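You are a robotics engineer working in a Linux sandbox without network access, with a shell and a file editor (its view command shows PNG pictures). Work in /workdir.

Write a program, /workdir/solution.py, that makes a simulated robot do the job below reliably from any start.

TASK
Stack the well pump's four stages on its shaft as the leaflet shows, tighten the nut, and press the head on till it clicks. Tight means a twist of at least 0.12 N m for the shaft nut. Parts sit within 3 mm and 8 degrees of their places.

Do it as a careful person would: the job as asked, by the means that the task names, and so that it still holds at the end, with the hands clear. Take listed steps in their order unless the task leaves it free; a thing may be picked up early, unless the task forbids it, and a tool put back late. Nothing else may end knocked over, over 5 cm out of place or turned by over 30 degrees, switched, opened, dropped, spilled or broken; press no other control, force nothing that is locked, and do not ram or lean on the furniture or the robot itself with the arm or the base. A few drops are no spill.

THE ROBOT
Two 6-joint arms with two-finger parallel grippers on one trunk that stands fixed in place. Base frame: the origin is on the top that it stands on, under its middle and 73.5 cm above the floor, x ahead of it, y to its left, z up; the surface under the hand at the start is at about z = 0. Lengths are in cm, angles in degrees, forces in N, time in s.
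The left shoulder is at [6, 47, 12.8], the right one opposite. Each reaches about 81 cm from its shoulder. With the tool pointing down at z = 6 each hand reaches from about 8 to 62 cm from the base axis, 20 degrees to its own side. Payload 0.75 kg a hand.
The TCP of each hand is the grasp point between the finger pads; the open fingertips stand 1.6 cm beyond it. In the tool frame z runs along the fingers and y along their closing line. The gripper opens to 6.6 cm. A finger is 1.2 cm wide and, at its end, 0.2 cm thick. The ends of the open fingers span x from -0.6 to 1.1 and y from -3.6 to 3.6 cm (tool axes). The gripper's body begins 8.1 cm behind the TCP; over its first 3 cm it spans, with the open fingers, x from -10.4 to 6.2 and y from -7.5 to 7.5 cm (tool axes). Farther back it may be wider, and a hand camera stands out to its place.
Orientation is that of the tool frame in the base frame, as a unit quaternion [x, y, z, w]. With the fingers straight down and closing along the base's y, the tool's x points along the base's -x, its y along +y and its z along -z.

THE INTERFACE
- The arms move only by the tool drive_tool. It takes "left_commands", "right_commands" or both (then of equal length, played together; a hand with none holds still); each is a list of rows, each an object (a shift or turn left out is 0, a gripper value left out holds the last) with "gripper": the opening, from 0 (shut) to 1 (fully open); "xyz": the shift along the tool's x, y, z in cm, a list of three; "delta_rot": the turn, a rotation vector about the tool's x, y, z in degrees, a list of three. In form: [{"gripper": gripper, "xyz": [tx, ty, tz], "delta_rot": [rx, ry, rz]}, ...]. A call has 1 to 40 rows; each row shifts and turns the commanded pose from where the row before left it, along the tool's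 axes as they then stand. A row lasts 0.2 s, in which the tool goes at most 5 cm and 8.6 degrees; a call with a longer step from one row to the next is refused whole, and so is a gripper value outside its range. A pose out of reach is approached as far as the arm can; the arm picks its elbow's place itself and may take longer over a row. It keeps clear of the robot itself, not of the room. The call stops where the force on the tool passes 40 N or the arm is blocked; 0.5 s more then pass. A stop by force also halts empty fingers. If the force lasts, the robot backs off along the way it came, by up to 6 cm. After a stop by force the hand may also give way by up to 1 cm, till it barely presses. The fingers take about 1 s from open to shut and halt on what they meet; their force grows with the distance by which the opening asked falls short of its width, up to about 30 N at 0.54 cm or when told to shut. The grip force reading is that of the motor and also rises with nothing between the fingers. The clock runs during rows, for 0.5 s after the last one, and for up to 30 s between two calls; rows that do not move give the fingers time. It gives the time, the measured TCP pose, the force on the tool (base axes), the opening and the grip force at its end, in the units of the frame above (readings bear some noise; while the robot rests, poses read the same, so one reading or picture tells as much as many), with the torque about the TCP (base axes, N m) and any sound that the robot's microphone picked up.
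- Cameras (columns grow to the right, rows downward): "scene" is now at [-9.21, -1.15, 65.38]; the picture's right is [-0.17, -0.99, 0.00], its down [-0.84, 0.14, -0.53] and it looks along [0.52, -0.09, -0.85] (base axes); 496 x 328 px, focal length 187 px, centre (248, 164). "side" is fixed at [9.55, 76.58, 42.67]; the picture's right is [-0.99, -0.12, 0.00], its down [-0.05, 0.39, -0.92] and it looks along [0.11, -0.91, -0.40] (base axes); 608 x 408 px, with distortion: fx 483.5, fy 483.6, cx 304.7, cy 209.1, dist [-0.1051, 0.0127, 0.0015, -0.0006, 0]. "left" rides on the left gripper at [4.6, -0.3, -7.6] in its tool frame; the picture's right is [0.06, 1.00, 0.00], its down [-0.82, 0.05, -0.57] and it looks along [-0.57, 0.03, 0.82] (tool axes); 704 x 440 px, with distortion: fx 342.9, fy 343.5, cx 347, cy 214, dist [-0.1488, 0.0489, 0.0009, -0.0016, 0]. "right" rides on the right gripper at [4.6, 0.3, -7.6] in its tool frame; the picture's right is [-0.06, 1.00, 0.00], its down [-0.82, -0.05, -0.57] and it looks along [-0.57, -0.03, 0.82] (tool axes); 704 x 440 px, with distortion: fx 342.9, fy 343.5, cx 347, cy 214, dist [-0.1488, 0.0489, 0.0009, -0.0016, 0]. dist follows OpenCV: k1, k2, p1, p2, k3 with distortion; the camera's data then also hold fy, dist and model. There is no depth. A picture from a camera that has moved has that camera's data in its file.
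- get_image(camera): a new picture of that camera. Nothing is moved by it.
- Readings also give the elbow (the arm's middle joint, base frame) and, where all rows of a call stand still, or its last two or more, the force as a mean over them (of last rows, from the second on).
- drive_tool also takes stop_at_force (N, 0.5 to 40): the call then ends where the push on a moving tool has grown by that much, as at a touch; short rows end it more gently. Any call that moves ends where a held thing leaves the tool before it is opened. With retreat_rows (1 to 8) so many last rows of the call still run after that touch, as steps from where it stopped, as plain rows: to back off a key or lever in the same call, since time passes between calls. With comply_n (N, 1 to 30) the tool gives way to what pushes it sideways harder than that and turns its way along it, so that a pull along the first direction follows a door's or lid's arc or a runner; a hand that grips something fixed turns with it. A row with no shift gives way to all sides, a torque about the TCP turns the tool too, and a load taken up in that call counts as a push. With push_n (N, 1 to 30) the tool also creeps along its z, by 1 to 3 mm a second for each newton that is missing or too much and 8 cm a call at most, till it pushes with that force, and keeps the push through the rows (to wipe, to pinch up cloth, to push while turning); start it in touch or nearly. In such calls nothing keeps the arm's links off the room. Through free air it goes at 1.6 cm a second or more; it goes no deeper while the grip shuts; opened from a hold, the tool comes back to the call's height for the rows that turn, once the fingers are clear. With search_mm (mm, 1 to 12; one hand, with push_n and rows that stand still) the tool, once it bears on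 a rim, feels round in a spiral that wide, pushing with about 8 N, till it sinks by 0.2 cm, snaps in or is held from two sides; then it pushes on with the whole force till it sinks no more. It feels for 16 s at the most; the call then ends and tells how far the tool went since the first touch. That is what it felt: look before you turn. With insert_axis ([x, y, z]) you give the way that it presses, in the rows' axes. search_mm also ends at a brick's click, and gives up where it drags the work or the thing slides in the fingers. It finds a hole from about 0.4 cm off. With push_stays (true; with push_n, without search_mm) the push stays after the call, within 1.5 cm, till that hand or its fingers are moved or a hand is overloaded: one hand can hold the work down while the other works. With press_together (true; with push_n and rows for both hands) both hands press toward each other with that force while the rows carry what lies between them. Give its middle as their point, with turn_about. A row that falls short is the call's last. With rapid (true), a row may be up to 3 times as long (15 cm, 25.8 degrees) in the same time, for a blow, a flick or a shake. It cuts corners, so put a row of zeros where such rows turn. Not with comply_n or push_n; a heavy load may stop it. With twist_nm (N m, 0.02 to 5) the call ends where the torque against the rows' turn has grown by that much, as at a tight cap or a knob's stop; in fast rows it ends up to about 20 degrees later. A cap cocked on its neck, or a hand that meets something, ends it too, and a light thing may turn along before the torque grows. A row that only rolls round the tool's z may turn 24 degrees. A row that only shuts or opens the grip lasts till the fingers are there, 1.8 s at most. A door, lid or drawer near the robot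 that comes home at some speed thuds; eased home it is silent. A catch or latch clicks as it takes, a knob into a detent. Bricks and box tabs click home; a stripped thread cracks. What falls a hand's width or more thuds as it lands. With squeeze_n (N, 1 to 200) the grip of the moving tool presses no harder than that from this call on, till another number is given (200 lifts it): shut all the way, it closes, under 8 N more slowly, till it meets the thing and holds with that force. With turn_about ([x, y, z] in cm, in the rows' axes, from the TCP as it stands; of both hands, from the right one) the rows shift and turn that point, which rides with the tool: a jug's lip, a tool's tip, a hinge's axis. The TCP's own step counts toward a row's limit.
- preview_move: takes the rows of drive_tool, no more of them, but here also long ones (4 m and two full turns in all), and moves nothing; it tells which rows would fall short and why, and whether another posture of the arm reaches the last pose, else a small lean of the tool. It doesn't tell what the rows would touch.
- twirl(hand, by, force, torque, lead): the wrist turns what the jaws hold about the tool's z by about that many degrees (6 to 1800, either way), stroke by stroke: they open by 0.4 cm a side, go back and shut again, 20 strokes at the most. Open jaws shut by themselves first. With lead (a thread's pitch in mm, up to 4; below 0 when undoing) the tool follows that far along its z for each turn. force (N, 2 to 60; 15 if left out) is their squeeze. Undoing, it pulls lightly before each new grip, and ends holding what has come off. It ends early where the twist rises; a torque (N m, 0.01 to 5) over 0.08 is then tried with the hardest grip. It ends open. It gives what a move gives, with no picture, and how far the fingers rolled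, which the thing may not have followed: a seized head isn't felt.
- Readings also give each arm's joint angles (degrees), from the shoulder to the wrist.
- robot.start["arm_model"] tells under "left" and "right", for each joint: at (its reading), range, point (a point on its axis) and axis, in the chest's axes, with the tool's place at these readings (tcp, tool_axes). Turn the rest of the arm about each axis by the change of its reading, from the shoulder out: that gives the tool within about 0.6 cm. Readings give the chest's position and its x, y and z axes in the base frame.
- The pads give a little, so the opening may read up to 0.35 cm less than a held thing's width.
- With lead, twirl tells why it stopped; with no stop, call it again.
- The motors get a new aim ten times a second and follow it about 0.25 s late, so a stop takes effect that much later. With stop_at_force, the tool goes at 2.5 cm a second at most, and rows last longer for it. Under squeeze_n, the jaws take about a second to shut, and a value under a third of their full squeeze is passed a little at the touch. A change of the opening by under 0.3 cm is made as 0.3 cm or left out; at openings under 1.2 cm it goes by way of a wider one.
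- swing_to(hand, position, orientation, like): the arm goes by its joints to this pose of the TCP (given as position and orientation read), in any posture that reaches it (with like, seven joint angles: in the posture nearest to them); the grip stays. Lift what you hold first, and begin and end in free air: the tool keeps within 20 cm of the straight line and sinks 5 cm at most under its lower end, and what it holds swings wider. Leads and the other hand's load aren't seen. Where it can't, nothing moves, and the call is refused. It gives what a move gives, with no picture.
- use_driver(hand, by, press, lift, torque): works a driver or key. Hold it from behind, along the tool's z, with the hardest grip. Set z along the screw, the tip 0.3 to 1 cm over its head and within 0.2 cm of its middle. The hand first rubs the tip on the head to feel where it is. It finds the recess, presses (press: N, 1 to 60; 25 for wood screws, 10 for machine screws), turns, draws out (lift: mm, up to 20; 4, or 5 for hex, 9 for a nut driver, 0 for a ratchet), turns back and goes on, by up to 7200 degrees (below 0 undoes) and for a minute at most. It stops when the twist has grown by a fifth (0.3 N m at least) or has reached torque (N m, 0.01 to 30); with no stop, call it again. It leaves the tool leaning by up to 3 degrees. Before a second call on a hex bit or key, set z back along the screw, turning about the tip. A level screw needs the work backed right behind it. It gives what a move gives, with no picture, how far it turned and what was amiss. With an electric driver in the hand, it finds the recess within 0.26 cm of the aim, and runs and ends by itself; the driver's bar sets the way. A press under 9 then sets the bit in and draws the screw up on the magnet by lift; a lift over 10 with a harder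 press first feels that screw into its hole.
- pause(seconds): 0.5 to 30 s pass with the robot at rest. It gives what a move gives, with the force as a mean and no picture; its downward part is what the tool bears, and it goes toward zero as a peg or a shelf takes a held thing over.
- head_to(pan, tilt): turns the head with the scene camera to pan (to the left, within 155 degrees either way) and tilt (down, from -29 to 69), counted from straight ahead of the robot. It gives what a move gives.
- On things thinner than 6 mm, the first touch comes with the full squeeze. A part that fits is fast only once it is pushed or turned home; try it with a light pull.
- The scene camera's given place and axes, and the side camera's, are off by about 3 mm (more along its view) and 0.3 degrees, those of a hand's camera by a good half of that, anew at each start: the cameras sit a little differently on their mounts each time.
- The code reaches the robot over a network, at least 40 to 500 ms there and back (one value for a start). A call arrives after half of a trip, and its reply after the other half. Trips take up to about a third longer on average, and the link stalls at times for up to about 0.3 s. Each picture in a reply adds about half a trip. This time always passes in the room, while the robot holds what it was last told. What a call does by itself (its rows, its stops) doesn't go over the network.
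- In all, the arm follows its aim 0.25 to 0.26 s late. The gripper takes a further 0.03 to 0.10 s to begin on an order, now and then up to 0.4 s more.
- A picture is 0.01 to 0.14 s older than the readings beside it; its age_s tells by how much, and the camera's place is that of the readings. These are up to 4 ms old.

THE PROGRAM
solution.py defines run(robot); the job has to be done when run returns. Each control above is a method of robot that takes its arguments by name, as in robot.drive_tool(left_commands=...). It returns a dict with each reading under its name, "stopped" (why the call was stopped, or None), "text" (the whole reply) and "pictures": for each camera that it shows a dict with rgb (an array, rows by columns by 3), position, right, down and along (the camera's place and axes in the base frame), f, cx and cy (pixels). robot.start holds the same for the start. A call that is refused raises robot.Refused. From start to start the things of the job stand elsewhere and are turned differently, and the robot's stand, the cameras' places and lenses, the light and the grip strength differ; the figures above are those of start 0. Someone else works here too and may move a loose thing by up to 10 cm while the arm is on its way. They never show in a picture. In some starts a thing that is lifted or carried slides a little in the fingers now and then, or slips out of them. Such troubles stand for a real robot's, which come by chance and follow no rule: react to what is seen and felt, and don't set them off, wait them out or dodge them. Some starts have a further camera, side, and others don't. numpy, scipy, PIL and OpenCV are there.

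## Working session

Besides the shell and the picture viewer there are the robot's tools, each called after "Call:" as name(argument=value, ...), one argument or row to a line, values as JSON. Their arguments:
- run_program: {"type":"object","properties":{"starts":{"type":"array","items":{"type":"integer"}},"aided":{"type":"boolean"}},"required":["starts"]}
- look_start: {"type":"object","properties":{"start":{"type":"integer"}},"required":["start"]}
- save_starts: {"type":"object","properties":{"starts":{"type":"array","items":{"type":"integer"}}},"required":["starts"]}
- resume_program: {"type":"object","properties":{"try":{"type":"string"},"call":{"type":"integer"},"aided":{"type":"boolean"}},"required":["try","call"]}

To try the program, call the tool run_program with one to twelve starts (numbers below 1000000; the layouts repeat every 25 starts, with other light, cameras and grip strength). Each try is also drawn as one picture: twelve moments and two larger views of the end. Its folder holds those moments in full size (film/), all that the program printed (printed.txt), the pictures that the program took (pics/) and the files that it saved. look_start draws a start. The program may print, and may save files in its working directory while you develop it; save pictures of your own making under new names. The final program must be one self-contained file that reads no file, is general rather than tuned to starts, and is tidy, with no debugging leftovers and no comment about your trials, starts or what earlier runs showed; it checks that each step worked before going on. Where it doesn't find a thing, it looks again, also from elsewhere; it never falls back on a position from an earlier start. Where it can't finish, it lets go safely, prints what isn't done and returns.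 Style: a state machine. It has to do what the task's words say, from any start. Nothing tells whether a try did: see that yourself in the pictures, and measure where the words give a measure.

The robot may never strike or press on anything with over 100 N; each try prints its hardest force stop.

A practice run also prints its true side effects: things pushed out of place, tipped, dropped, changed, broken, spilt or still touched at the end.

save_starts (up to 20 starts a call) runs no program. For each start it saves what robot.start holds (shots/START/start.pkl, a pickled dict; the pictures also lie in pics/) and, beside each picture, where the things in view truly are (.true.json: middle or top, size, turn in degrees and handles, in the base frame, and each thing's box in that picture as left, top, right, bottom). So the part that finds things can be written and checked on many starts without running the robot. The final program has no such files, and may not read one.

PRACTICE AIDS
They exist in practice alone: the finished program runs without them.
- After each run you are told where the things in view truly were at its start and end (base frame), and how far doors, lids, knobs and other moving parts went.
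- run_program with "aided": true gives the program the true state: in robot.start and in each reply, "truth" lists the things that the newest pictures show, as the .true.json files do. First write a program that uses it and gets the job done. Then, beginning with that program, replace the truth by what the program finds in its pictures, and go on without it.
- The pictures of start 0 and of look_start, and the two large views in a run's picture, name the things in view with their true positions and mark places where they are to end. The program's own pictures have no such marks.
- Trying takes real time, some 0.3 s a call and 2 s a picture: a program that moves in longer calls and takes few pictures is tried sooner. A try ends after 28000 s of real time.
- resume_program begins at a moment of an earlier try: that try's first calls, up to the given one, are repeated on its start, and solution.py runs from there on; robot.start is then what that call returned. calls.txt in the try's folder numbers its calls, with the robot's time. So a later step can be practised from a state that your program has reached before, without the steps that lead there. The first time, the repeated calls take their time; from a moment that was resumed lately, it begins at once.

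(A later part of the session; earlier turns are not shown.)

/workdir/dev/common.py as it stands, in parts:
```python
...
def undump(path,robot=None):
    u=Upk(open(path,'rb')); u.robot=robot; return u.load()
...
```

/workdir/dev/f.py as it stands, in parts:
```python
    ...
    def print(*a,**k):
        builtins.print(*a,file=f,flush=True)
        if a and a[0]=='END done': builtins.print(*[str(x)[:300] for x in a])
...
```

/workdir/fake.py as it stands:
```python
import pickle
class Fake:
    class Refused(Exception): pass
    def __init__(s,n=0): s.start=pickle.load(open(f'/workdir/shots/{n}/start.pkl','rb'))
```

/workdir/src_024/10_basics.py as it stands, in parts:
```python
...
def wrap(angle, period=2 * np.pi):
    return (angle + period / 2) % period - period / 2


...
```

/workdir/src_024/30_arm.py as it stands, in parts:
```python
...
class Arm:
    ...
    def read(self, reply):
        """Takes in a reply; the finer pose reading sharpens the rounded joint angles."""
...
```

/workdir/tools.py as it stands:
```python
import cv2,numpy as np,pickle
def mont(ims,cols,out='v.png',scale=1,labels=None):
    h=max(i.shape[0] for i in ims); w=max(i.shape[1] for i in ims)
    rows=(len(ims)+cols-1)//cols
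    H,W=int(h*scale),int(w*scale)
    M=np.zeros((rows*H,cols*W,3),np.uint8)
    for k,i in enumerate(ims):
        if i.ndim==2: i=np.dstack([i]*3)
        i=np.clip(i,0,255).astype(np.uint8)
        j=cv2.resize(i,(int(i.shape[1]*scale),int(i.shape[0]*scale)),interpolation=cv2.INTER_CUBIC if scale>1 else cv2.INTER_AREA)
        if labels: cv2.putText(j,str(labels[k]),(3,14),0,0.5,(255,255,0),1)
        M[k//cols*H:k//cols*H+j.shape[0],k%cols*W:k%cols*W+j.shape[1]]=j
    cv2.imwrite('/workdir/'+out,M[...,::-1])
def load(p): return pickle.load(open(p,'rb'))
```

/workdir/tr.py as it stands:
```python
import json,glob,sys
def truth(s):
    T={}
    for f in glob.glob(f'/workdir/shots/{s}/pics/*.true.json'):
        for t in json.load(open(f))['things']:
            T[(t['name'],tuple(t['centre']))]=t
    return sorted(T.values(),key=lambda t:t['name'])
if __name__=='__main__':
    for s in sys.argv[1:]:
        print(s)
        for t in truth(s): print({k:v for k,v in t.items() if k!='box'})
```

Call:
run_program(
  starts=[101,102,103,107,109,110,111,114,116,120,122,123],
  aided=true,
)

```text
start 101: the program ran to its end; ended at 1136 s after 583 calls; force stops 0; side effects: none; picture: runs/024_start101/film.png
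truly, at the start (base frame, cm): stage impeller middle [25.2, 4.0, 2.4], turned -90.0 degrees; steel spacer middle [47.9, 8.3, 1.8], turned 35.0 degrees; stage diffuser middle [19.8, -6.2, 2.6], turned -144.0 degrees; stage impeller middle [25.2, 13.2, 2.4], turned -78.0 degrees; steel spacer middle [47.0, -4.8, 1.8], turned -32.0 degrees; stage diffuser middle [21.2, -18.0, 2.6], turned -123.0 degrees; stage impeller middle [34.4, 4.0, 2.4], turned -66.0 degrees; steel spacer middle [52.6, -1.3, 0.6], turned 108.0 degrees; stage diffuser middle [40.9, -43.2, 2.6], turned -86.0 degrees; stage impeller middle [34.4, 13.2, 2.4], turned -54.0 degrees; steel spacer middle [52.8, 17.1, 0.6], turned 108.0 degrees; stage diffuser middle [31.2, -48.1, 2.6], turned -94.0 degrees; bronze bush middle [15.0, 25.1, 0.8], turned 120.0 degrees; bearing spider middle [46.1, -11.8, 2.5], turned -120.0 degrees; shaft washer middle [32.2, 21.5, 2.1], turned -90.0 degrees; shaft nut middle [29.0, -20.9, 2.0], turned -43.0 degrees
truly, at the end (base frame, cm): stage impeller middle [35.2, -10.0, 13.4], turned -104.0 degrees; steel spacer middle [35.2, -10.0, 7.5], turned 74.0 degrees; stage diffuser middle [35.2, -10.0, 9.0], turned -171.0 degrees; stage impeller middle [35.2, -10.0, 8.7], turned -89.0 degrees; steel spacer middle [35.2, -10.0, 9.8], turned -46.0 degrees; stage diffuser middle [35.2, -10.0, 6.6], turned -99.0 degrees; stage impeller middle [35.2, -10.0, 11.0], turned -92.0 degrees; stage diffuser middle [35.2, -10.0, 11.3], turned -39.0 degrees; stage impeller middle [35.2, -10.0, 6.3], turned -89.0 degrees; steel spacer middle [35.2, -10.0, 12.2], turned 44.0 degrees; stage diffuser middle [35.2, -9.9, 13.7], turned -11.0 degrees; bronze bush middle [35.2, -10.0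, 15.9], turned 21.0 degrees; bearing spider middle [35.2, -10.0, 16.0], turned 175.0 degrees; shaft washer middle [35.2, -9.9, 16.8], turned 164.0 degrees; shaft nut middle [35.2, -10.0, 17.7], turned 175.0 degrees; discharge head middle [35.2, -10.0, 18.8], turned 150.0 degrees
END done 16 real 3291 ['1spa/inspect: it is not where it was']

start 102: the program ran to its end; ended at 1066 s after 576 calls; force stops 0; side effects: none; picture: runs/024_start102/film.png
truly, at the start (base frame, cm): stage impeller middle [25.2, 4.0, 2.4], turned -90.0 degrees; steel spacer middle [44.1, -7.8, 1.8], turned -15.0 degrees; stage diffuser middle [15.6, -30.4, 1.4], turned -164.0 degrees; stage impeller middle [25.2, 13.2, 2.4], turned -78.0 degrees; steel spacer middle [49.5, -6.5, 1.8], turned 88.0 degrees; stage diffuser middle [24.0, -14.8, 2.6], turned 126.0 degrees; stage impeller middle [34.4, 4.0, 2.4], turned -66.0 degrees; steel spacer middle [53.5, -3.3, 0.8], turned -93.0 degrees; stage diffuser middle [34.1, -29.0, 2.6], turned -127.0 degrees; stage impeller middle [34.4, 13.2, 2.4], turned -54.0 degrees; steel spacer middle [41.4, 18.9, 1.8], turned -109.0 degrees; stage diffuser middle [37.9, -43.1, 2.6], turned -57.0 degrees; bronze bush middle [20.3, 26.4, 2.0], turned 48.0 degrees; bearing spider middle [48.6, -17.4, 2.5], turned 49.0 degrees; shaft washer middle [32.2, 21.5, 2.1], turned -90.0 degrees; shaft nut middle [25.3, -27.2, 2.0], turned -115.0 degrees
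truly, at the end (base frame, cm): stage impeller middle [35.4, -9.8, 8.7], turned -90.0 degrees; steel spacer middle [35.4, -9.8, 9.8], turned -18.0 degrees; stage diffuser middle [15.6, -30.4, 1.4], turned -164.0 degrees; stage impeller middle [35.4, -9.8, 6.3], turned -89.0 degrees; steel spacer middle [35.4, -9.8, 7.5], turned 74.0 degrees; stage diffuser middle [35.3, -9.8, 6.6], turned 144.0 degrees; stage impeller middle [35.4, -9.8, 11.0], turned -95.0 degrees; steel spacer middle [53.5, -3.3, 0.8], turned -93.0 degrees; stage diffuser middle [35.4, -9.7, 9.0], turned -110.0 degrees; stage impeller middle [35.4, -9.8, 13.4], turned -90.0 degrees; steel spacer middle [35.4, -9.8, 12.2], turned -168.0 degrees; stage diffuser middle [35.4, -9.7, 11.4], turned -13.0 degrees; bronze bush middle [20.3, 26.4, 2.0], turned 48.0 degrees; bearing spider middle [48.6, -17.4, 2.5], turned 49.0 degrees; shaft washer middle [32.2, 21.5, 2.1], turned -90.0 degrees; shaft nut middle [25.3, -27.2, 2.0], turned -115.0 degrees
END done 10 real 1996 ['10spa/choose: it cannot be reached', '10spa/choose: it cannot be reached', '10spa/inspect: this arm cannot take it', '10spa/choose: it cannot be reached', '10spa/survey: it was not found', '10spa/survey: it was not found', '10spa/choose: it cannot be reached', '10spa/choose: it cannot be reached',

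start 103: the program ran to its end; ended at 1176 s after 595 calls; force stops 0; side effects: none; picture: runs/024_start103/film.png
truly, at the start (base frame, cm): stage impeller middle [25.2, 4.0, 2.4], turned -90.0 degrees; steel spacer middle [47.1, -12.5, 1.8], turned -122.0 degrees; stage diffuser middle [22.8, -7.5, 2.6], turned -177.0 degrees; stage impeller middle [25.2, 13.2, 2.4], turned -78.0 degrees; steel spacer middle [49.2, -17.1, 1.8], turned -107.0 degrees; stage diffuser middle [23.4, -24.1, 2.6], turned 41.0 degrees; stage impeller middle [34.4, 4.0, 2.4], turned -66.0 degrees; steel spacer middle [48.4, 7.6, 1.8], turned 148.0 degrees; stage diffuser middle [45.4, -39.5, 2.6], turned -42.0 degrees; stage impeller middle [34.4, 13.2, 2.4], turned -54.0 degrees; steel spacer middle [53.7, 13.5, 0.8], turned -93.0 degrees; stage diffuser middle [35.3, -49.4, 2.6], turned -66.0 degrees; bronze bush middle [24.2, 24.4, 2.0], turned -25.0 degrees; bearing spider middle [48.4, -24.7, 2.5], turned -53.0 degrees; shaft washer middle [32.2, 21.5, 2.1], turned -90.0 degrees; shaft nut middle [24.0, -33.9, 2.0], turned -48.0 degrees
truly, at the end (base frame, cm): stage impeller middle [35.4, -9.9, 13.5], turned -87.0 degrees; steel spacer middle [35.4, -9.9, 7.5], turned -137.0 degrees; stage diffuser middle [35.4, -9.9, 6.6], turned -147.0 degrees; stage impeller middle [35.4, -9.9, 8.7], turned -89.0 degrees; steel spacer middle [35.4, -9.9, 9.9], turned -90.0 degrees; stage diffuser middle [35.5, -9.8, 11.3], turned 27.0 degrees; stage impeller middle [35.4, -9.9, 11.1], turned -90.0 degrees; steel spacer middle [35.4, -9.9, 12.3], turned 120.0 degrees; stage diffuser middle [35.4, -9.8, 9.0], turned -3.0 degrees; stage impeller middle [35.4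, -9.9, 6.3], turned -90.0 degrees; steel spacer middle [35.4, -9.9, 14.6], turned 141.0 degrees; stage diffuser middle [35.4, -9.8, 13.7], turned 56.0 degrees; bronze bush middle [35.4, -9.8, 16.0], turned -69.0 degrees; bearing spider middle [35.4, -9.8, 16.0], turned -39.0 degrees; shaft washer middle [35.4, -9.8, 16.9], turned -115.0 degrees; shaft nut middle [35.4, -9.9, 17.8], turned 113.0 degrees
END done 16 real 3109 ['10spa/inspect: it is not where it was', '14was/hang_washer: it does not go over the tip', '16hea/pick: the right arm was stopped: stopped in row 7 (right hand): the held thi']

start 107: the program ran to its end; ended at 1046 s after 568 calls; force stops 0; side effects: none; picture: runs/024_start107/film.png
truly, at the start (base frame, cm): stage impeller middle [25.2, 4.0, 2.4], turned -90.0 degrees; steel spacer middle [41.6, 11.4, 1.8], turned -58.0 degrees; stage diffuser middle [23.3, -16.4, 2.6], turned 62.0 degrees; stage impeller middle [25.2, 13.2, 2.4], turned -78.0 degrees; steel spacer middle [47.3, -9.1, 1.8], turned -40.0 degrees; stage diffuser middle [29.2, -49.7, 2.6], turned -66.0 degrees; stage impeller middle [34.4, 4.0, 2.4], turned -66.0 degrees; steel spacer middle [51.5, 4.2, 1.8], turned 28.0 degrees; stage diffuser middle [42.4, -46.8, 2.6], turned -10.0 degrees; stage impeller middle [34.4, 13.2, 2.4], turned -54.0 degrees; steel spacer middle [36.2, 30.1, 1.8], turned -83.0 degrees; stage diffuser middle [34.8, -24.1, 2.6], turned -109.0 degrees; bronze bush middle [16.0, 24.5, 0.8], turned 116.0 degrees; bearing spider middle [47.8, -16.8, 2.5], turned 9.0 degrees; shaft washer middle [32.2, 21.5, 2.1], turned -90.0 degrees; shaft nut middle [17.1, -26.7, 0.8], turned 73.0 degrees
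truly, at the end (base frame, cm): stage impeller middle [35.3, -9.7, 11.0], turned -91.0 degrees; steel spacer middle [35.4, -9.8, 7.5], turned -61.0 degrees; stage diffuser middle [35.4, -9.8, 6.6], turned 73.0 degrees; stage impeller middle [35.3, -9.8, 8.7], turned -91.0 degrees; steel spacer middle [35.3, -9.8, 9.8], turned -27.0 degrees; stage diffuser middle [35.3, -9.7, 11.3], turned -13.0 degrees; stage impeller middle [35.4, -9.7, 13.4], turned -94.0 degrees; steel spacer middle [35.4, -9.7, 12.2], turned 5.0 degrees; stage diffuser middle [35.3, -9.8, 13.7], turned 20.0 degrees; stage impeller middle [35.4, -9.8, 6.3], turned -91.0 degrees; steel spacer middle [35.4, -9.7, 14.6], turned 143.0 degrees; stage diffuser middle [35.4, -9.7, 9.0], turned -111.0 degrees; bronze bush middle [35.4, -9.8, 16.0], turned -162.0 degrees; bearing spider middle [35.3, -9.8, 16.0], turned 19.0 degrees; shaft washer middle [35.3, -9.7, 16.8], turned -143.0 degrees; discharge head middle [35.3, -9.8, 18.9], turned 31.0 degrees
END done 16 real 2893 []

start 109: the program ran to its end; ended at 1281 s after 591 calls; force stops 0; side effects: none; picture: runs/024_start109/film.png
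truly, at the start (base frame, cm): stage impeller middle [25.2, 4.0, 2.4], turned -90.0 degrees; steel spacer middle [46.9, 3.5, 1.8], turned -63.0 degrees; stage diffuser middle [24.7, -6.3, 2.6], turned -19.0 degrees; stage impeller middle [25.2, 13.2, 2.4], turned -78.0 degrees; steel spacer middle [53.6, -5.6, 0.8], turned -93.0 degrees; stage diffuser middle [19.9, -18.6, 2.6], turned 44.0 degrees; stage impeller middle [34.4, 4.0, 2.4], turned -66.0 degrees; steel spacer middle [48.8, -0.6, 1.8], turned 151.0 degrees; stage diffuser middle [35.1, -26.7, 2.6], turned 138.0 degrees; stage impeller middle [34.4, 13.2, 2.4], turned -54.0 degrees; steel spacer middle [50.2, 22.7, 1.8], turned 171.0 degrees; stage diffuser middle [34.4, -50.0, 2.6], turned 131.0 degrees; bronze bush middle [27.1, 29.4, 2.0], turned -6.0 degrees; bearing spider middle [47.0, -17.4, 2.5], turned -28.0 degrees; shaft washer middle [32.2, 21.5, 2.1], turned -90.0 degrees; discharge head middle [32.1, -35.7, 3.3], turned -4.0 degrees
truly, at the end (base frame, cm): stage impeller middle [35.2, -9.9, 8.7], turned -89.0 degrees; steel spacer middle [35.2, -9.9, 7.5], turned -78.0 degrees; stage diffuser middle [35.2, -9.9, 9.0], turned -64.0 degrees; stage impeller middle [35.2, -9.9, 13.4], turned -104.0 degrees; steel spacer middle [35.2, -9.9, 14.6], turned 156.0 degrees; stage diffuser middle [35.2, -9.9, 6.6], turned 59.0 degrees; stage impeller middle [35.2, -9.9, 11.0], turned -93.0 degrees; steel spacer middle [35.2, -9.9, 9.8], turned 151.0 degrees; stage diffuser middle [35.2, -9.9, 11.3], turned 151.0 degrees; stage impeller middle [35.2, -9.9, 6.3], turned -90.0 degrees; steel spacer middle [35.2, -9.9, 12.2], turned 164.0 degrees; stage diffuser middle [35.2, -9.9, 13.7], turned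 -108.0 degrees; bronze bush middle [35.2, -9.9, 15.9], turned -95.0 degrees; bearing spider middle [35.2, -10.0, 16.0], turned -13.0 degrees; shaft washer middle [35.1, -10.0, 16.8], turned 170.0 degrees; shaft nut middle [35.2, -9.9, 17.7], turned -9.0 degrees
END done 16 real 3088 ['11dif/line_up: it is not in the fingers as it was', '11dif/line_up: it is not in the fingers as it was', '11dif/line_up: it is not in the fingers as it was']

start 110: the program ran to its end; ended at 1243 s after 575 calls; force stops 0; side effects: none; picture: runs/024_start110/film.png
truly, at the start (base frame, cm): stage impeller middle [25.2, 14.0, 2.4], turned -90.0 degrees; steel spacer middle [45.1, 2.6, 1.8], turned -35.0 degrees; stage diffuser middle [16.1, -6.7, 2.0], turned 164.0 degrees; stage impeller middle [25.2, 23.2, 2.4], turned -78.0 degrees; steel spacer middle [45.9, 7.8, 1.8], turned 11.0 degrees; stage diffuser middle [16.9, 4.4, 2.1], turned 109.0 degrees; stage impeller middle [34.4, 14.0, 2.4], turned -66.0 degrees; steel spacer middle [50.9, 21.4, 1.8], turned 127.0 degrees; stage diffuser middle [34.4, -14.0, 2.6], turned -90.0 degrees; stage impeller middle [34.4, 23.2, 2.4], turned -54.0 degrees; steel spacer middle [47.0, 27.0, 1.8], turned -94.0 degrees; stage diffuser middle [39.0, -29.4, 2.6], turned 169.0 degrees; bronze bush middle [24.7, 34.7, 2.0], turned 83.0 degrees; bearing spider middle [42.7, -12.6, 2.5], turned 6.0 degrees; shaft washer middle [32.2, 31.5, 2.1], turned -90.0 degrees; shaft nut middle [21.9, -18.5, 2.0], turned 171.0 degrees
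truly, at the end (base frame, cm): stage impeller middle [35.2, -0.1, 6.3], turned -91.0 degrees; steel spacer middle [35.3, -0.1, 7.5], turned -38.0 degrees; stage diffuser middle [35.2, -0.1, 13.7], turned -123.0 degrees; stage impeller middle [35.2, -0.1, 13.4], turned -98.0 degrees; steel spacer middle [35.3, -0.1, 9.8], turned -4.0 degrees; stage diffuser middle [35.3, -0.1, 6.6], turned 48.0 degrees; stage impeller middle [35.2, -0.1, 8.7], turned -91.0 degrees; steel spacer middle [35.2, -0.1, 14.6], turned 86.0 degrees; stage diffuser middle [35.3, -0.1, 9.0], turned -108.0 degrees; stage impeller middle [35.2, -0.1, 11.0], turned -96.0 degrees; steel spacer middle [35.3, -0.1, 12.2], turned -149.0 degrees; stage diffuser middle [35.3, -0.1, 11.4], turned -173.0 degrees; bronze bush middle [35.2, -0.1, 15.9], turned 48.0 degrees; bearing spider middle [35.2, -0.2, 16.1], turned 20.0 degrees; shaft washer middle [35.3, -0.1, 16.8], turned -164.0 degrees; shaft nut middle [35.2, -0.1, 17.7], turned -30.0 degrees
END done 16 real 3878 ['16hea/check: it is not home']

start 111: the program ran to its end; ended at 1233 s after 558 calls; force stops 0; side effects: none; picture: runs/024_start111/film.png
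truly, at the start (base frame, cm): stage impeller middle [25.2, 14.0, 2.4], turned -90.0 degrees; steel spacer middle [48.4, 13.4, 1.8], turned 29.0 degrees; stage diffuser middle [16.8, -21.3, 2.1], turned 27.0 degrees; stage impeller middle [25.2, 23.2, 2.4], turned -78.0 degrees; steel spacer middle [46.7, 9.3, 1.8], turned -171.0 degrees; stage diffuser middle [15.8, -0.9, 2.0], turned -78.0 degrees; stage impeller middle [34.4, 14.0, 2.4], turned -66.0 degrees; steel spacer middle [48.8, 5.4, 1.8], turned -179.0 degrees; stage diffuser middle [37.5, -14.4, 2.6], turned 44.0 degrees; stage impeller middle [34.4, 23.2, 2.4], turned -54.0 degrees; steel spacer middle [50.3, 25.5, 1.8], turned -152.0 degrees; stage diffuser middle [34.4, -23.2, 2.6], turned -90.0 degrees; bronze bush middle [20.0, 31.9, 2.0], turned -55.0 degrees; bearing spider middle [46.9, -5.4, 2.5], turned 165.0 degrees; shaft washer middle [32.2, 31.5, 2.1], turned -90.0 degrees; shaft nut middle [26.2, -38.1, 2.0], turned -63.0 degrees
truly, at the end (base frame, cm): stage impeller middle [35.2, 0.0, 6.3], turned -88.0 degrees; steel spacer middle [35.2, 0.0, 12.3], turned 14.0 degrees; stage diffuser middle [35.2, -0.1, 13.7], turned -26.0 degrees; stage impeller middle [35.2, -0.1, 13.5], turned -93.0 degrees; steel spacer middle [35.2, -0.1, 9.9], turned 175.0 degrees; stage diffuser middle [35.2, 0.0, 6.6], turned -140.0 degrees; stage impeller middle [35.2, -0.1, 8.7], turned -90.0 degrees; steel spacer middle [35.2, 0.0, 7.5], turned 164.0 degrees; stage diffuser middle [35.2, 0.0, 9.0], turned 40.0 degrees; stage impeller middle [35.2, -0.1, 11.1], turned -93.0 degrees; steel spacer middle [35.2, -0.1, 14.6], turned 177.0 degrees; stage diffuser middle [35.2, 0.0, 11.3], turned -73.0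 degrees; bronze bush middle [35.2, -0.1, 16.0], turned -42.0 degrees; bearing spider middle [35.2, -0.1, 16.0], turned 161.0 degrees; shaft washer middle [35.2, -0.1, 16.9], turned -134.0 degrees; shaft nut middle [35.2, 0.0, 17.8], turned 119.0 degrees
END done 16 real 3167 ['11dif/inspect: it is not where it was']

start 114: the program ran to its end; ended at 1277 s after 645 calls; force stops 0; side effects: none; picture: runs/024_start114/film.png
truly, at the start (base frame, cm): stage impeller middle [25.2, -1.0, 2.4], turned -90.0 degrees; steel spacer middle [48.2, -22.3, 1.8], turned 106.0 degrees; stage diffuser middle [16.5, -12.0, 2.1], turned 50.0 degrees; stage impeller middle [25.2, 8.2, 2.4], turned -78.0 degrees; steel spacer middle [40.5, 4.3, 1.8], turned 102.0 degrees; stage diffuser middle [16.4, -34.6, 2.1], turned -156.0 degrees; stage impeller middle [34.4, -1.0, 2.4], turned -66.0 degrees; steel spacer middle [53.4, 2.9, 0.8], turned 90.0 degrees; stage diffuser middle [37.5, -26.5, 2.6], turned -178.0 degrees; stage impeller middle [34.4, 8.2, 2.4], turned -54.0 degrees; steel spacer middle [35.7, 20.6, 1.8], turned -42.0 degrees; stage diffuser middle [35.9, -38.2, 2.6], turned 150.0 degrees; bronze bush middle [16.5, 13.6, 0.9], turned -81.0 degrees; bearing spider middle [49.5, -30.4, 2.5], turned 101.0 degrees; shaft washer middle [32.2, 16.5, 2.1], turned -90.0 degrees; shaft nut middle [20.0, -27.8, 2.0], turned -10.0 degrees
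truly, at the end (base frame, cm): stage impeller middle [35.3, -14.8, 13.5], turned -90.0 degrees; steel spacer middle [35.4, -14.8, 9.9], turned 123.0 degrees; stage diffuser middle [35.4, -14.8, 11.3], turned 65.0 degrees; stage impeller middle [35.4, -14.8, 8.7], turned -90.0 degrees; steel spacer middle [35.4, -14.8, 7.5], turned 90.0 degrees; stage diffuser middle [35.4, -14.8, 13.7], turned 137.0 degrees; stage impeller middle [35.3, -14.8, 11.1], turned -91.0 degrees; steel spacer middle [35.4, -14.8, 14.6], turned -60.0 degrees; stage diffuser middle [35.4, -14.8, 6.6], turned -144.0 degrees; stage impeller middle [35.3, -14.8, 6.3], turned -90.0 degrees; steel spacer middle [35.3, -14.8, 12.3], turned -143.0 degrees; stage diffuser middle [35.4, -14.8, 9.0], turned -178.0 degrees; bronze bush middle [35.4, -14.8, 16.0], turned -121.0 degrees; bearing spider middle [35.4, -14.8, 16.0], turned 130.0 degrees; shaft washer middle [35.4, -14.8, 16.9], turned -95.0 degrees; shaft nut middle [35.3, -14.8, 17.8], turned -174.0 degrees
END done 16 real 3300 ["7spa/lower: a pose is out of the left arm's reach", '11dif/inspect: it is not where it was', '14was/pick: the fingers missed it', '14was/pick: the fingers missed it', '14was/pick: the fingers missed it', '14was/pick: the fingers missed it']

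start 116: the program ran to its end; ended at 1148 s after 624 calls; force stops 0; side effects: none; picture: runs/024_start116/film.png
truly, at the start (base frame, cm): stage impeller middle [25.2, 9.0, 2.4], turned -90.0 degrees; steel spacer middle [46.9, -1.0, 1.8], turned 179.0 degrees; stage diffuser middle [15.3, -21.3, 1.4], turned 129.0 degrees; stage impeller middle [25.2, 18.2, 2.4], turned -78.0 degrees; steel spacer middle [45.7, -4.5, 1.8], turned -157.0 degrees; stage diffuser middle [21.0, -9.5, 2.6], turned 10.0 degrees; stage impeller middle [34.4, 9.0, 2.4], turned -66.0 degrees; steel spacer middle [46.0, 5.2, 1.8], turned 66.0 degrees; stage diffuser middle [34.4, -19.0, 2.6], turned -90.0 degrees; stage impeller middle [34.4, 18.2, 2.4], turned -54.0 degrees; steel spacer middle [55.9, 18.9, 0.6], turned -58.0 degrees; stage diffuser middle [36.1, -34.7, 2.6], turned 57.0 degrees; bronze bush middle [27.1, 35.4, 2.0], turned -17.0 degrees; bearing spider middle [44.2, -21.3, 2.5], turned 96.0 degrees; shaft washer middle [32.2, 26.5, 2.1], turned -90.0 degrees; shaft nut middle [24.6, -18.3, 2.0], turned -62.0 degrees
truly, at the end (base frame, cm): stage impeller middle [35.3, -4.9, 6.3], turned -91.0 degrees; steel spacer middle [35.3, -4.9, 7.5], turned 155.0 degrees; stage diffuser middle [35.3, -4.9, 13.7], turned 144.0 degrees; stage impeller middle [35.3, -4.9, 13.4], turned -105.0 degrees; steel spacer middle [35.3, -4.8, 9.8], turned -172.0 degrees; stage diffuser middle [35.3, -4.9, 6.6], turned 12.0 degrees; stage impeller middle [35.3, -4.9, 8.7], turned -90.0 degrees; steel spacer middle [35.3, -4.9, 14.6], turned 18.0 degrees; stage diffuser middle [35.3, -4.8, 9.0], turned -63.0 degrees; stage impeller middle [35.3, -4.9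, 11.0], turned -96.0 degrees; steel spacer middle [35.3, -4.9, 12.2], turned -101.0 degrees; stage diffuser middle [35.3, -4.8, 11.3], turned 87.0 degrees; bronze bush middle [35.3, -4.9, 15.9], turned -111.0 degrees; bearing spider middle [35.3, -4.9, 16.0], turned 121.0 degrees; shaft washer middle [35.3, -4.8, 16.8], turned -177.0 degrees; shaft nut middle [35.3, -4.9, 17.7], turned -111.0 degrees
END done 16 real 3416 []

start 120: the program ran to its end; ended at 1228 s after 678 calls; force stops 0; side effects: none; picture: runs/024_start120/film.png
truly, at the start (base frame, cm): stage impeller middle [25.2, 4.0, 2.4], turned -90.0 degrees; steel spacer middle [51.1, -14.7, 1.8], turned -179.0 degrees; stage diffuser middle [22.1, -28.9, 2.6], turned -90.0 degrees; stage impeller middle [25.2, 13.2, 2.4], turned -78.0 degrees; steel spacer middle [43.0, 11.2, 1.8], turned -113.0 degrees; stage diffuser middle [20.7, -15.4, 2.6], turned -135.0 degrees; stage impeller middle [34.4, 4.0, 2.4], turned -66.0 degrees; steel spacer middle [50.0, 1.9, 1.8], turned -92.0 degrees; stage diffuser middle [49.0, -40.9, 2.6], turned 178.0 degrees; stage impeller middle [34.4, 13.2, 2.4], turned -54.0 degrees; steel spacer middle [34.4, 28.5, 1.8], turned 11.0 degrees; stage diffuser middle [42.8, -32.3, 2.6], turned -169.0 degrees; bronze bush middle [27.7, 27.3, 2.0], turned -97.0 degrees; bearing spider middle [49.2, -23.1, 2.5], turned -173.0 degrees; shaft washer middle [32.2, 21.5, 2.1], turned -90.0 degrees; shaft nut middle [28.7, -33.9, 2.0], turned -167.0 degrees
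truly, at the end (base frame, cm): stage impeller middle [35.3, -9.8, 13.5], turned -91.0 degrees; steel spacer middle [35.3, -9.8, 7.5], turned 180.0 degrees; stage diffuser middle [35.3, -9.8, 11.3], turned -89.0 degrees; stage impeller middle [35.3, -9.8, 8.7], turned -90.0 degrees; steel spacer middle [35.3, -9.8, 9.9], turned -127.0 degrees; stage diffuser middle [35.4, -9.8, 13.7], turned -134.0 degrees; stage impeller middle [35.3, -9.8, 11.1], turned -91.0 degrees; steel spacer middle [35.3, -9.8, 12.3], turned -91.0 degrees; stage diffuser middle [35.3, -9.8, 6.6], turned -123.0 degrees; stage impeller middle [35.3, -9.8, 6.3], turned -91.0 degrees; steel spacer middle [35.3, -9.8, 14.6], turned -61.0 degrees; stage diffuser middle [35.3, -9.8, 9.0], turned -155.0 degrees; bronze bush middle [35.3, -9.8, 16.0], turned -175.0 degrees; bearing spider middle [35.4, -9.8, 16.0], turned -144.0 degrees; shaft washer middle [35.3, -9.8, 16.9], turned -133.0 degrees; shaft nut middle [35.3, -9.8, 17.8], turned 29.0 degrees
END done 16 real 3415 ['10spa/inspect: it is not where it was', '15nut/lower: it does not go down the shaft']

start 122: the program ran to its end; ended at 941 s after 523 calls; force stops 0; side effects: none; picture: runs/024_start122/film.png
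truly, at the start (base frame, cm): stage impeller middle [25.2, -1.0, 2.4], turned -90.0 degrees; steel spacer middle [50.9, -10.5, 1.8], turned 96.0 degrees; stage diffuser middle [15.9, -36.4, 2.0], turned 165.0 degrees; stage impeller middle [25.2, 8.2, 2.4], turned -78.0 degrees; steel spacer middle [50.4, -14.7, 1.8], turned -169.0 degrees; stage diffuser middle [25.2, -38.2, 2.6], turned -90.0 degrees; stage impeller middle [34.4, -1.0, 2.4], turned -66.0 degrees; steel spacer middle [51.0, -5.0, 1.8], turned -9.0 degrees; stage diffuser middle [36.2, -28.0, 2.6], turned -115.0 degrees; stage impeller middle [34.4, 8.2, 2.4], turned -54.0 degrees; steel spacer middle [34.3, 19.9, 1.8], turned -155.0 degrees; stage diffuser middle [49.1, -38.8, 2.6], turned 172.0 degrees; bronze bush middle [16.4, 19.1, 0.8], turned -133.0 degrees; bearing spider middle [44.7, -29.5, 2.5], turned -90.0 degrees; shaft washer middle [32.2, 16.5, 2.1], turned -90.0 degrees; shaft nut middle [24.6, -46.4, 2.0], turned -165.0 degrees
truly, at the end (base frame, cm): stage impeller middle [35.3, -14.9, 13.4], turned -99.0 degrees; steel spacer middle [35.3, -14.9, 12.2], turned 97.0 degrees; stage diffuser middle [35.2, -14.9, 13.7], turned 12.0 degrees; stage impeller middle [35.3, -14.9, 8.7], turned -88.0 degrees; steel spacer middle [35.3, -14.9, 7.5], turned -171.0 degrees; stage diffuser middle [35.2, -14.9, 11.3], turned -80.0 degrees; stage impeller middle [35.3, -14.9, 11.0], turned -93.0 degrees; steel spacer middle [35.3, -14.9, 9.8], turned -7.0 degrees; stage diffuser middle [35.2, -14.9, 9.0], turned -99.0 degrees; stage impeller middle [35.3, -14.9, 6.3], turned -91.0 degrees; steel spacer middle [35.3, -14.9, 14.6], turned 167.0 degrees; stage diffuser middle [35.3,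 -14.9, 6.6], turned -131.0 degrees; bronze bush middle [35.2, -14.9, 16.0], turned -180.0 degrees; bearing spider middle [35.2, -14.9, 16.0], turned -81.0 degrees; shaft washer middle [35.2, -15.0, 16.8], turned -116.0 degrees; shaft nut middle [35.3, -14.9, 17.7], turned -139.0 degrees
END done 16 real 2359 []

start 123: the program ran to its end; ended at 1086 s after 568 calls; force stops 0; side effects: none; picture: runs/024_start123/film.png
truly, at the start (base frame, cm): stage impeller middle [25.2, 4.0, 2.4], turned -90.0 degrees; steel spacer middle [51.6, -22.7, 1.8], turned 43.0 degrees; stage diffuser middle [16.5, -6.2, 2.1], turned 131.0 degrees; stage impeller middle [25.2, 13.2, 2.4], turned -78.0 degrees; steel spacer middle [53.5, -15.3, 0.8], turned 90.0 degrees; stage diffuser middle [16.2, -21.1, 2.0], turned 158.0 degrees; stage impeller middle [34.4, 4.0, 2.4], turned -66.0 degrees; steel spacer middle [47.0, -16.5, 1.8], turned -110.0 degrees; stage diffuser middle [36.4, -31.6, 2.6], turned 25.0 degrees; stage impeller middle [34.4, 13.2, 2.4], turned -54.0 degrees; steel spacer middle [44.2, 20.6, 1.8], turned -118.0 degrees; stage diffuser middle [40.4, -45.6, 2.6], turned 179.0 degrees; bronze bush middle [16.7, 26.7, 0.8], turned 174.0 degrees; bearing spider middle [48.2, -8.5, 2.5], turned 166.0 degrees; shaft washer middle [32.2, 21.5, 2.1], turned -90.0 degrees; discharge head middle [51.1, -39.1, 3.3], turned -113.0 degrees
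truly, at the end (base frame, cm): stage impeller middle [35.3, -9.9, 11.1], turned -89.0 degrees; steel spacer middle [35.3, -9.9, 7.5], turned 45.0 degrees; stage diffuser middle [35.3, -9.9, 6.6], turned 55.0 degrees; stage impeller middle [35.3, -10.0, 8.7], turned -89.0 degrees; stage diffuser middle [35.3, -9.9, 13.7], turned 102.0 degrees; stage impeller middle [35.3, -10.0, 13.5], turned -95.0 degrees; steel spacer middle [35.3, -9.9, 14.6], turned -153.0 degrees; stage diffuser middle [35.3, -9.9, 9.0], turned 42.0 degrees; stage impeller middle [35.3, -9.9, 6.3], turned -90.0 degrees; steel spacer middle [35.3, -9.9, 9.9], turned 174.0 degrees; stage diffuser middle [35.3, -9.9, 11.3], turned -137.0 degrees; bronze bush middle [35.3, -9.9, 16.0], turned 43.0 degrees; bearing spider middle [35.3, -9.9, 16.0], turned -180.0 degrees; shaft washer middle [35.3, -10.0, 16.9], turned -153.0 degrees; shaft nut middle [35.3, -10.0, 17.8], turned -38.0 degrees; discharge head middle [35.3, -10.0, 18.9], turned -90.0 degrees
END done 16 real 3051 ['1spa/inspect: it is not where it was', '4spa/line_up: it is not in the fingers as it was', '10spa/inspect: it is not where it was']
```

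```bash
cd /workdir && cat > q6.py <<'E'
from env import *
for d in sys.argv[1:]:
    L=undump(d+'/log.pkl'); out=[]; last=None
    for l in L:
        T=[t for t in l['truth'] or [] if t['name']=='stage impeller' and 5<t['centre'][2]<14]
        y=tuple(int(wrap(t['yaw']+90,60)) for t in sorted(T,key=lambda t:t['centre'][2]))
        if y and y!=last and l['done']>=9: out.append('%s%d:%s'%(l['state'][:3],l['done'],','.join(map(str,y)))); last=y
    print(d[-3:],' '.join(out))
E
python3 q6.py runs/024_start{101,109,116,122,110,103}; grep -A45 "tighten 15" runs/024_start101/log.txt | cut -c1-150 | head -70
```

```text
101 ins9:1,1,2 che9:1,1,2,1 che11:1,1,2,0 che15:1,1,1,-4 che15:1,1,-4,-19 che16:1,1,-2,-14
109 ins9:0,1,1 che9:0,1,1,0 che13:0,1,1,-1 che14:0,1,1,-2 che15:0,1,0,-6 che15:0,1,-4,-18 che16:0,1,-3,-14
116 ins9:-1,0,-1 che9:-1,0,-1,0 che15:-1,0,-2,-5 che15:-1,0,-7,-19 lin16:-1,0,-7,-18 che16:-1,0,-6,-15
122 ins9:-1,2,0 che9:-1,2,0,0 che15:-1,2,-1,-3 che15:-1,2,-3,-10 che16:-1,2,-3,-9
110 ins9:0,-1,-3 che9:0,-1,-3,0 lin14:0,-1,-3,1 che15:-1,-1,-4,-2 che15:-1,-1,-9,-16 lin16:-1,-1,-9,-15 che16:-1,-1,-7,-10 lin16:-1,-1,-7,-9 che16:-1,-1,-6,-8
103 ins9:0,1,-1 che9:0,1,-1,2 che11:0,1,0,2 che15:0,1,0,3
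[502] t=0 real=2234 tighten 15
    roll [-0.   -0.12 18.06] q5 126 1.48 9.8 [-0.02, 0.0, 0.01]
    roll [-0.01 -0.13 18.14] q5 126 1.44 11.7 [0.05, 0.0, 0.0]
    roll [ 0.02 -0.13 18.01] q5 126 1.44 9.7 [0.0, -0.09, -0.01]
    roll [ 0.   -0.14 17.88] q5 126 1.44 12.0 [0.06, -0.04, 0.03]
    roll [ 0.01 -0.11 17.75] q5 126 1.48 9.3 [-0.06, 0.12, 0.02]
    roll [-0.02 -0.06 17.69] q5 126 1.44 12.5 [-0.01, 0.08, 0.02]
    roll [-0.03 -0.02 17.61] q5 126 1.48 9.6 [0.04, -0.06, 0.04]
    roll [ 0.02 -0.12 17.7 ] q5 126 1.44 12.0 [-0.02, -0.06, 0.0]
    roll [-0.01  0.   17.63] q5 126 1.48 10.4 [-0.16, 0.07, 0.1]
   !call 525 drive_tool stopped in row 4 (right hand): the torque grew by the amount asked; the commanded pose is now the measured one | t: 1048.4 lef
    before rest: M [-0.02, 0.01, -0.09] F [-0.2, -0.6, 1.4] q5 -103.8 1.48
    roll [ 0.33 -0.24 17.64] q5 -104 1.44 11.5 [-0.12, 0.09, 0.06]
[526] t=1049 real=2659 release 15
[529] t=1054 real=2677 check 15
    follow 1.5 True [0.03 0.09] yaw 0.3
   nut right mid [35.38 -9.72 17.72] yaw 34 lean 1.7 sc 0.78 tooltilt 8 rise -0.08
[530] t=0 real=2679 torque_up 15
    push [  0.9   1.2 -10. ] [ 0.11 -0.18 16.51] lean 8.1 
    tw 0.07 1.40 q5 -98 [-0.02 -0.1  17.25]
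    tw 0.18 1.40 q5 -94 [-0.02 -0.11 17.25]
    tw 0.13 1.40 q5 -90 [-0.01 -0.11 17.25]
    tw 0.19 1.40 q5 -86 [-0.01 -0.09 17.25]
    tw 0.14 1.40 q5 -82 [-0.02 -0.09 17.25]
    tw 0.16 1.40 q5 -78 [-0.02 -0.09 17.25]
    tw 0.17 1.40 q5 -74 [-0.01 -0.09 17.24]
    tw 0.16 1.40 q5 -70 [-0.03 -0.09 17.25]
    tw 0.17 1.40 q5 -66 [-0.03 -0.09 17.25]
    tw 0.15 1.40 q5 -63 [-0.03 -0.1  17.24]
    tw 0.17 1.40 q5 -58 [-0.03 -0.1  17.24]
    tw 0.16 1.40 q5 -54 [-0.01 -0.1  17.23]
    tw 0.18 1.40 q5 -51 [-0.01 -0.09 17.23]
    tw 0.26 1.40 q5 -47 [-0.02 -0.1  17.24]
    tw 0.22 1.40 q5 -43 [-0.02 -0.1  17.22]
    tw 0.26 1.40 q5 -39 [-0.03 -0.09 17.24]
    tw 0.24 1.40 q5 -35 [-0.04 -0.1  17.22]
    tw 0.29 1.44 q5 -31 [-0.04 -0.12 17.21]
[555] t=1086 real=3024 check 15
    follow 1.5 True [0.04 0.  ] yaw 0.4
   nut right mid [35.39 -9.79 17.72] yaw 27 lean 2.1 sc 0.79 tooltilt 8 rise -0.08
[556] t=0 real=3026 next_part 15
    follow 11 True [0.01 0.03] yaw 0.1
[558] t=0 real=3030 choose 16
[558] t=0 real=3030 inspect 16
    examine hea(43.1,-32.0,3.0)0.71 -> hea(42.9,-32.1,3.0)0.71 
   head right mid [ 42.92 -32.09   3.02] yaw -0 lean 0.0 sc 0.71 tooltilt 16
```

```bash
cd /workdir && cat > q7.py <<'E'
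import re,sys,glob
for d in sorted(glob.glob('runs/%s_start*'%sys.argv[1])):
    t=open(d+'/log.txt').read()
    if 'tighten 15' not in t: continue
    t=t[t.index('tighten 15'):]
    R=re.findall(r'roll \[.*?\] q5 (\S+) (\S+) \S+ \[\S+ \S+ (\S+)\]',t)
    print(d.split('start')[1],'strokes',len(R),'Mz',' '.join(r[2] for r in R[-4:]),'stop q5',R[-1][0],'| nut',re.findall(r'nut \w+ mid.*yaw (\S+) .*rise (\S+)',t))
    print('    ',' '.join(a[-2:].lstrip('.')+('' if b<'1.43' else '*') for a,b in re.findall(r'tw (\S+) (\S+)',t)),'|',re.findall(r'follow 11 (.*)',t), [p for p in re.findall(r'push \[(.*?)\].*lean (\S+) (.*)',t) if p[2]][:2])
E
python3 q7.py 024; python3 q6.py runs/024_start{107,111,114,120,123}
```

```text
101 strokes 10 Mz 0.04 0.0 0.1 0.06 stop q5 -104 | nut [('34', '-0.08'), ('27', '-0.08')]
     07 18 13 19 14 16 17 16 17 15 17 16 18 26 22 26 24 29* | ['True [0.01 0.03] yaw 0.1'] [('  2.2   2.7 -23. ', '0.8', 'snap')]
103 strokes 9 Mz 0.04 0.0 0.01 -0.03 stop q5 -20 | nut [('23', '-0.13'), ('22', '-0.01')]
     29 38* 36* | ['True [0.17 0.11] yaw 0.5'] [('  1.9   2.3 -19. ', '0.3', 'snap')]
107 strokes 9 Mz 0.0 0.02 0.04 0.01 stop q5 101 | nut [('9', '0.05'), ('40', '-0.01')]
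     11 13 09 16 16 26 27 29 | ['True [0.18 0.25] yaw -0.2'] [('  1.2   1.6 -14. ', '0.8', 'snap')]
109 strokes 10 Mz -0.02 0.01 0.12 0.01 stop q5 -106 | nut [('33', '-0.03'), ('21', '0.04')]
     08 09 15 16 19 18 20 19 21 25 19 19 20 19 21 18 29 25 28 | ['True [-0.02  0.1 ] yaw -0.0'] [('  1.9   2.3 -19. ', '0.7', 'snap')]
110 strokes 10 Mz 0.04 0.01 0.07 -0.01 stop q5 1 | nut [('54', '-0.00'), ('1', '0.16')]
     11* 13* 16* 16* 14* 18* 13* 20* 21* 25* 24* 23* 24* 31* | ['True [0.08 0.02] yaw -0.2', 'True [-0.05 -0.06] yaw -0.2', 'True [ 0.01 -0.09] yaw -0.3'] [('  1.    1.7 -14. ', '0.3', 'snap')]
111 strokes 9 Mz 0.0 0.03 0.02 -0.01 stop q5 -31 | nut [('40', '0.13'), ('28', '-0.01')]
     16* 20* 28* 32* | ['True [0.05 0.08] yaw -0.0'] [('  4.6   1.8 -26. ', '1.5', 'snap')]
114 strokes 8 Mz 0.02 0.0 0.04 -0.02 stop q5 117 | nut [('49', '0.34'), ('36', '0.11')]
     18 22 30 32 | ['True [0.17 0.19] yaw -0.1'] [('  2.    2.2 -19. ', '0.7', 'snap')]
116 strokes 10 Mz 0.0 0.02 0.1 0.0 stop q5 -112 | nut [('55', '0.03'), ('39', '-0.04')]
     18* 16* 16* 20* 20* 21* 07* 18* 09* 13* 19* 16* 18* 21* 24* 23* 23* 23* 26* 28* | ['True [0.03 0.14] yaw 0.0'] [('  1.7   2.5 -19. ', '0.8', 'snap')]
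120 strokes 9 Mz 0.04 0.02 0.01 0.06 stop q5 -57 | nut [('1', '-0.05'), ('59', '0.12')]
     33 42* 37* | ['True [0.07 0.21] yaw -0.4'] [('  1.9   2.3 -19. ', '0.6', 'snap')]
122 strokes 9 Mz 0.02 0.04 0.02 -0.04 stop q5 111 | nut [('54', '0.15'), ('8', '-0.07')]
     09 13 14 11 22 24* 23* 27* 21* 24* 29* 32* | ['True [0.06 0.09] yaw -0.0'] [('  1.4   1.5 -14. ', '0.8', 'snap')]
123 strokes 9 Mz 0.0 0.0 0.06 0.05 stop q5 -134 | nut [('3', '0.20'), ('52', '0.11')]
     16 21* 26* 28* | ['True [0.07 0.1 ] yaw -0.0'] [('  1.8   2.4 -19. ', '0.4', 'snap')]
107 ins9:-1,-1,1 che9:-1,-1,0,1 che13:-1,-1,0,0 che15:-1,-1,-1,-1 che15:-1,-1,-1,-4
111 ins9:2,0,-2 che9:2,0,-2,0 che15:2,0,-2,-1 che15:1,0,-3,-3 che16:2,0,-3,-3
114 ins9:0,0,0 che9:0,0,0,1 sur14:0,0,0,2 che15:0,0,-1,0
120 ins9:0,1,0 che9:0,1,0,0 che10:0,1,0,1 che11:0,0,-1,-1 che15:-1,0,-1,-1
123 ins9:0,1,1 che9:0,1,1,-5 che10:0,1,2,-5 che11:0,1,1,-4 che12:0,1,1,-5
```

```bash
cd /workdir && cat > q8.py <<'E'
from env import *
for d in sys.argv[1:]:
    L=undump(d+'/log.pkl'); print(d[-3:])
    for l in L:
        if l['done']>=15 and l['state']=='check':
            T=sorted([t for t in l['truth'] or [] if t['centre'][2]>10.5 and 'diffuser' not in t['name']],key=lambda t:t['centre'][2])
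            print('  ',l['done'],' '.join('%s %.1f/%d'%(t['name'].split()[1][:3],t['centre'][2],t['yaw']) for t in T))
print(T[-1])
E
python3 q8.py runs/024_start{101,109,116,103,120,107}; grep -il "crack" runs/024*/log.txt; grep -h "heard\|sound" runs/024*/log.txt | sed 's/.*| \[/[/' | cut -c1-100 | sort | uniq -c | sort -rn | head; ls runs/024_start101 | grep -v ck_
```

```text
101
   15 imp 11.0/-88 spa 12.2/53 imp 13.4/-90 bus 16.0/54 spi 16.0/176 was 16.9/-150 nut 18.5/-105
   15 imp 11.0/-89 spa 12.2/51 imp 13.4/-94 bus 16.0/49 spi 16.0/176 was 16.8/-158 nut 17.7/-116
   15 imp 11.0/-94 spa 12.2/41 imp 13.4/-109 bus 15.9/18 spi 16.0/176 was 16.8/163 nut 17.7/175
   16 imp 11.0/-92 spa 12.2/44 imp 13.4/-104 bus 15.9/21 spi 16.0/175 was 16.8/164 nut 17.7/175 hea 18.8/150
109
   15 imp 11.0/-89 spa 12.2/171 imp 13.4/-92 spa 14.6/178 bus 16.0/-65 spi 16.0/-12 was 16.9/-149 nut 18.5/74
   15 imp 11.0/-90 spa 12.2/169 imp 13.4/-96 spa 14.6/173 bus 16.0/-71 spi 16.1/-12 was 16.8/-156 nut 17.7/63
   15 imp 11.0/-94 spa 12.2/161 imp 13.4/-108 spa 14.6/153 bus 15.9/-98 spi 16.0/-12 was 16.8/169 nut 17.7/-9
   16 imp 11.0/-93 spa 12.2/164 imp 13.4/-104 spa 14.6/156 bus 15.9/-95 spi 16.0/-13 was 16.8/170 nut 17.7/-9
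116
   15 imp 11.0/-91 spa 12.2/-91 imp 13.4/-90 spa 14.6/43 bus 16.0/-78 spi 16.0/122 was 16.9/-132 nut 18.5/-30
   15 imp 11.0/-92 spa 12.2/-94 imp 13.4/-95 spa 14.6/37 bus 16.0/-85 spi 16.1/121 was 16.8/-141 nut 17.7/-35
   15 imp 11.0/-97 spa 12.2/-103 imp 13.4/-109 spa 14.6/15 bus 15.9/-113 spi 16.0/121 was 16.8/-178 nut 17.7/-111
   16 imp 11.0/-96 spa 12.2/-101 imp 13.4/-105 spa 14.6/18 bus 15.9/-111 spi 16.0/121 was 16.8/-177 nut 17.7/-111
103
   15 imp 11.0/-90 spa 12.2/120 imp 13.4/-88 spa 14.6/140 bus 16.0/-70 spi 16.0/-39 was 16.9/-116 nut 18.5/-44
   15 imp 11.1/-90 spa 12.3/120 imp 13.5/-87 spa 14.6/141 bus 16.0/-69 spi 16.0/-39 was 16.9/-115 nut 17.8/113
   15 imp 11.1/-90 spa 12.3/120 imp 13.5/-87 spa 14.6/141 bus 16.0/-69 spi 16.0/-39 was 16.9/-115 nut 17.8/113
   16 imp 11.1/-90 spa 12.3/120 imp 13.5/-87 spa 14.6/141 bus 16.0/-69 spi 16.0/-39 was 16.9/-115 nut 17.8/113
120
   15 imp 11.0/-91 spa 12.2/-91 imp 13.4/-91 spa 14.6/-61 bus 16.0/-174 spi 16.0/-143 was 16.9/-132 nut 18.5/-165
   15 imp 11.1/-91 spa 12.3/-91 imp 13.5/-91 spa 14.6/-61 bus 16.0/-175 spi 16.0/-144 was 16.9/-132 nut 17.8/29
   15 imp 11.1/-91 spa 12.3/-91 imp 13.5/-91 spa 14.6/-61 bus 16.0/-175 spi 16.0/-144 was 16.9/-133 nut 17.8/29
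   16 imp 11.1/-91 spa 12.3/-91 imp 13.5/-91 spa 14.6/-61 bus 16.0/-175 spi 16.0/-144 was 16.9/-133 nut 17.8/29
107
   15 imp 11.0/-90 spa 12.2/6 imp 13.4/-90 spa 14.6/151 bus 16.0/-151 spi 16.0/19 was 16.9/-127 nut 18.5/30
   15 imp 11.0/-91 spa 12.2/5 imp 13.4/-91 spa 14.6/149 bus 16.0/-153 spi 16.0/19 was 16.8/-131 nut 17.7/39
   15 imp 11.0/-91 spa 12.2/5 imp 13.4/-94 spa 14.6/143 bus 16.0/-162 spi 16.1/18 was 16.8/-143 nut 17.7/9
   16 imp 11.0/-91 spa 12.2/5 imp 13.4/-94 spa 14.6/143 bus 16.0/-162 spi 16.0/19 was 16.8/-143 nut 17.7/9
{'name': 'shaft nut', 'centre': [35.4, -9.8, 17.7], 'size': [1.5, 1.7, 1.6], 'yaw': 9.0, 'tilt': 0, 'foot_top_z': [16.9, 18.5]}
     11 ['heard: snap']
calls.txt
film
film.png
log.pkl
log.txt
pics
printed.txt
solution.py
```

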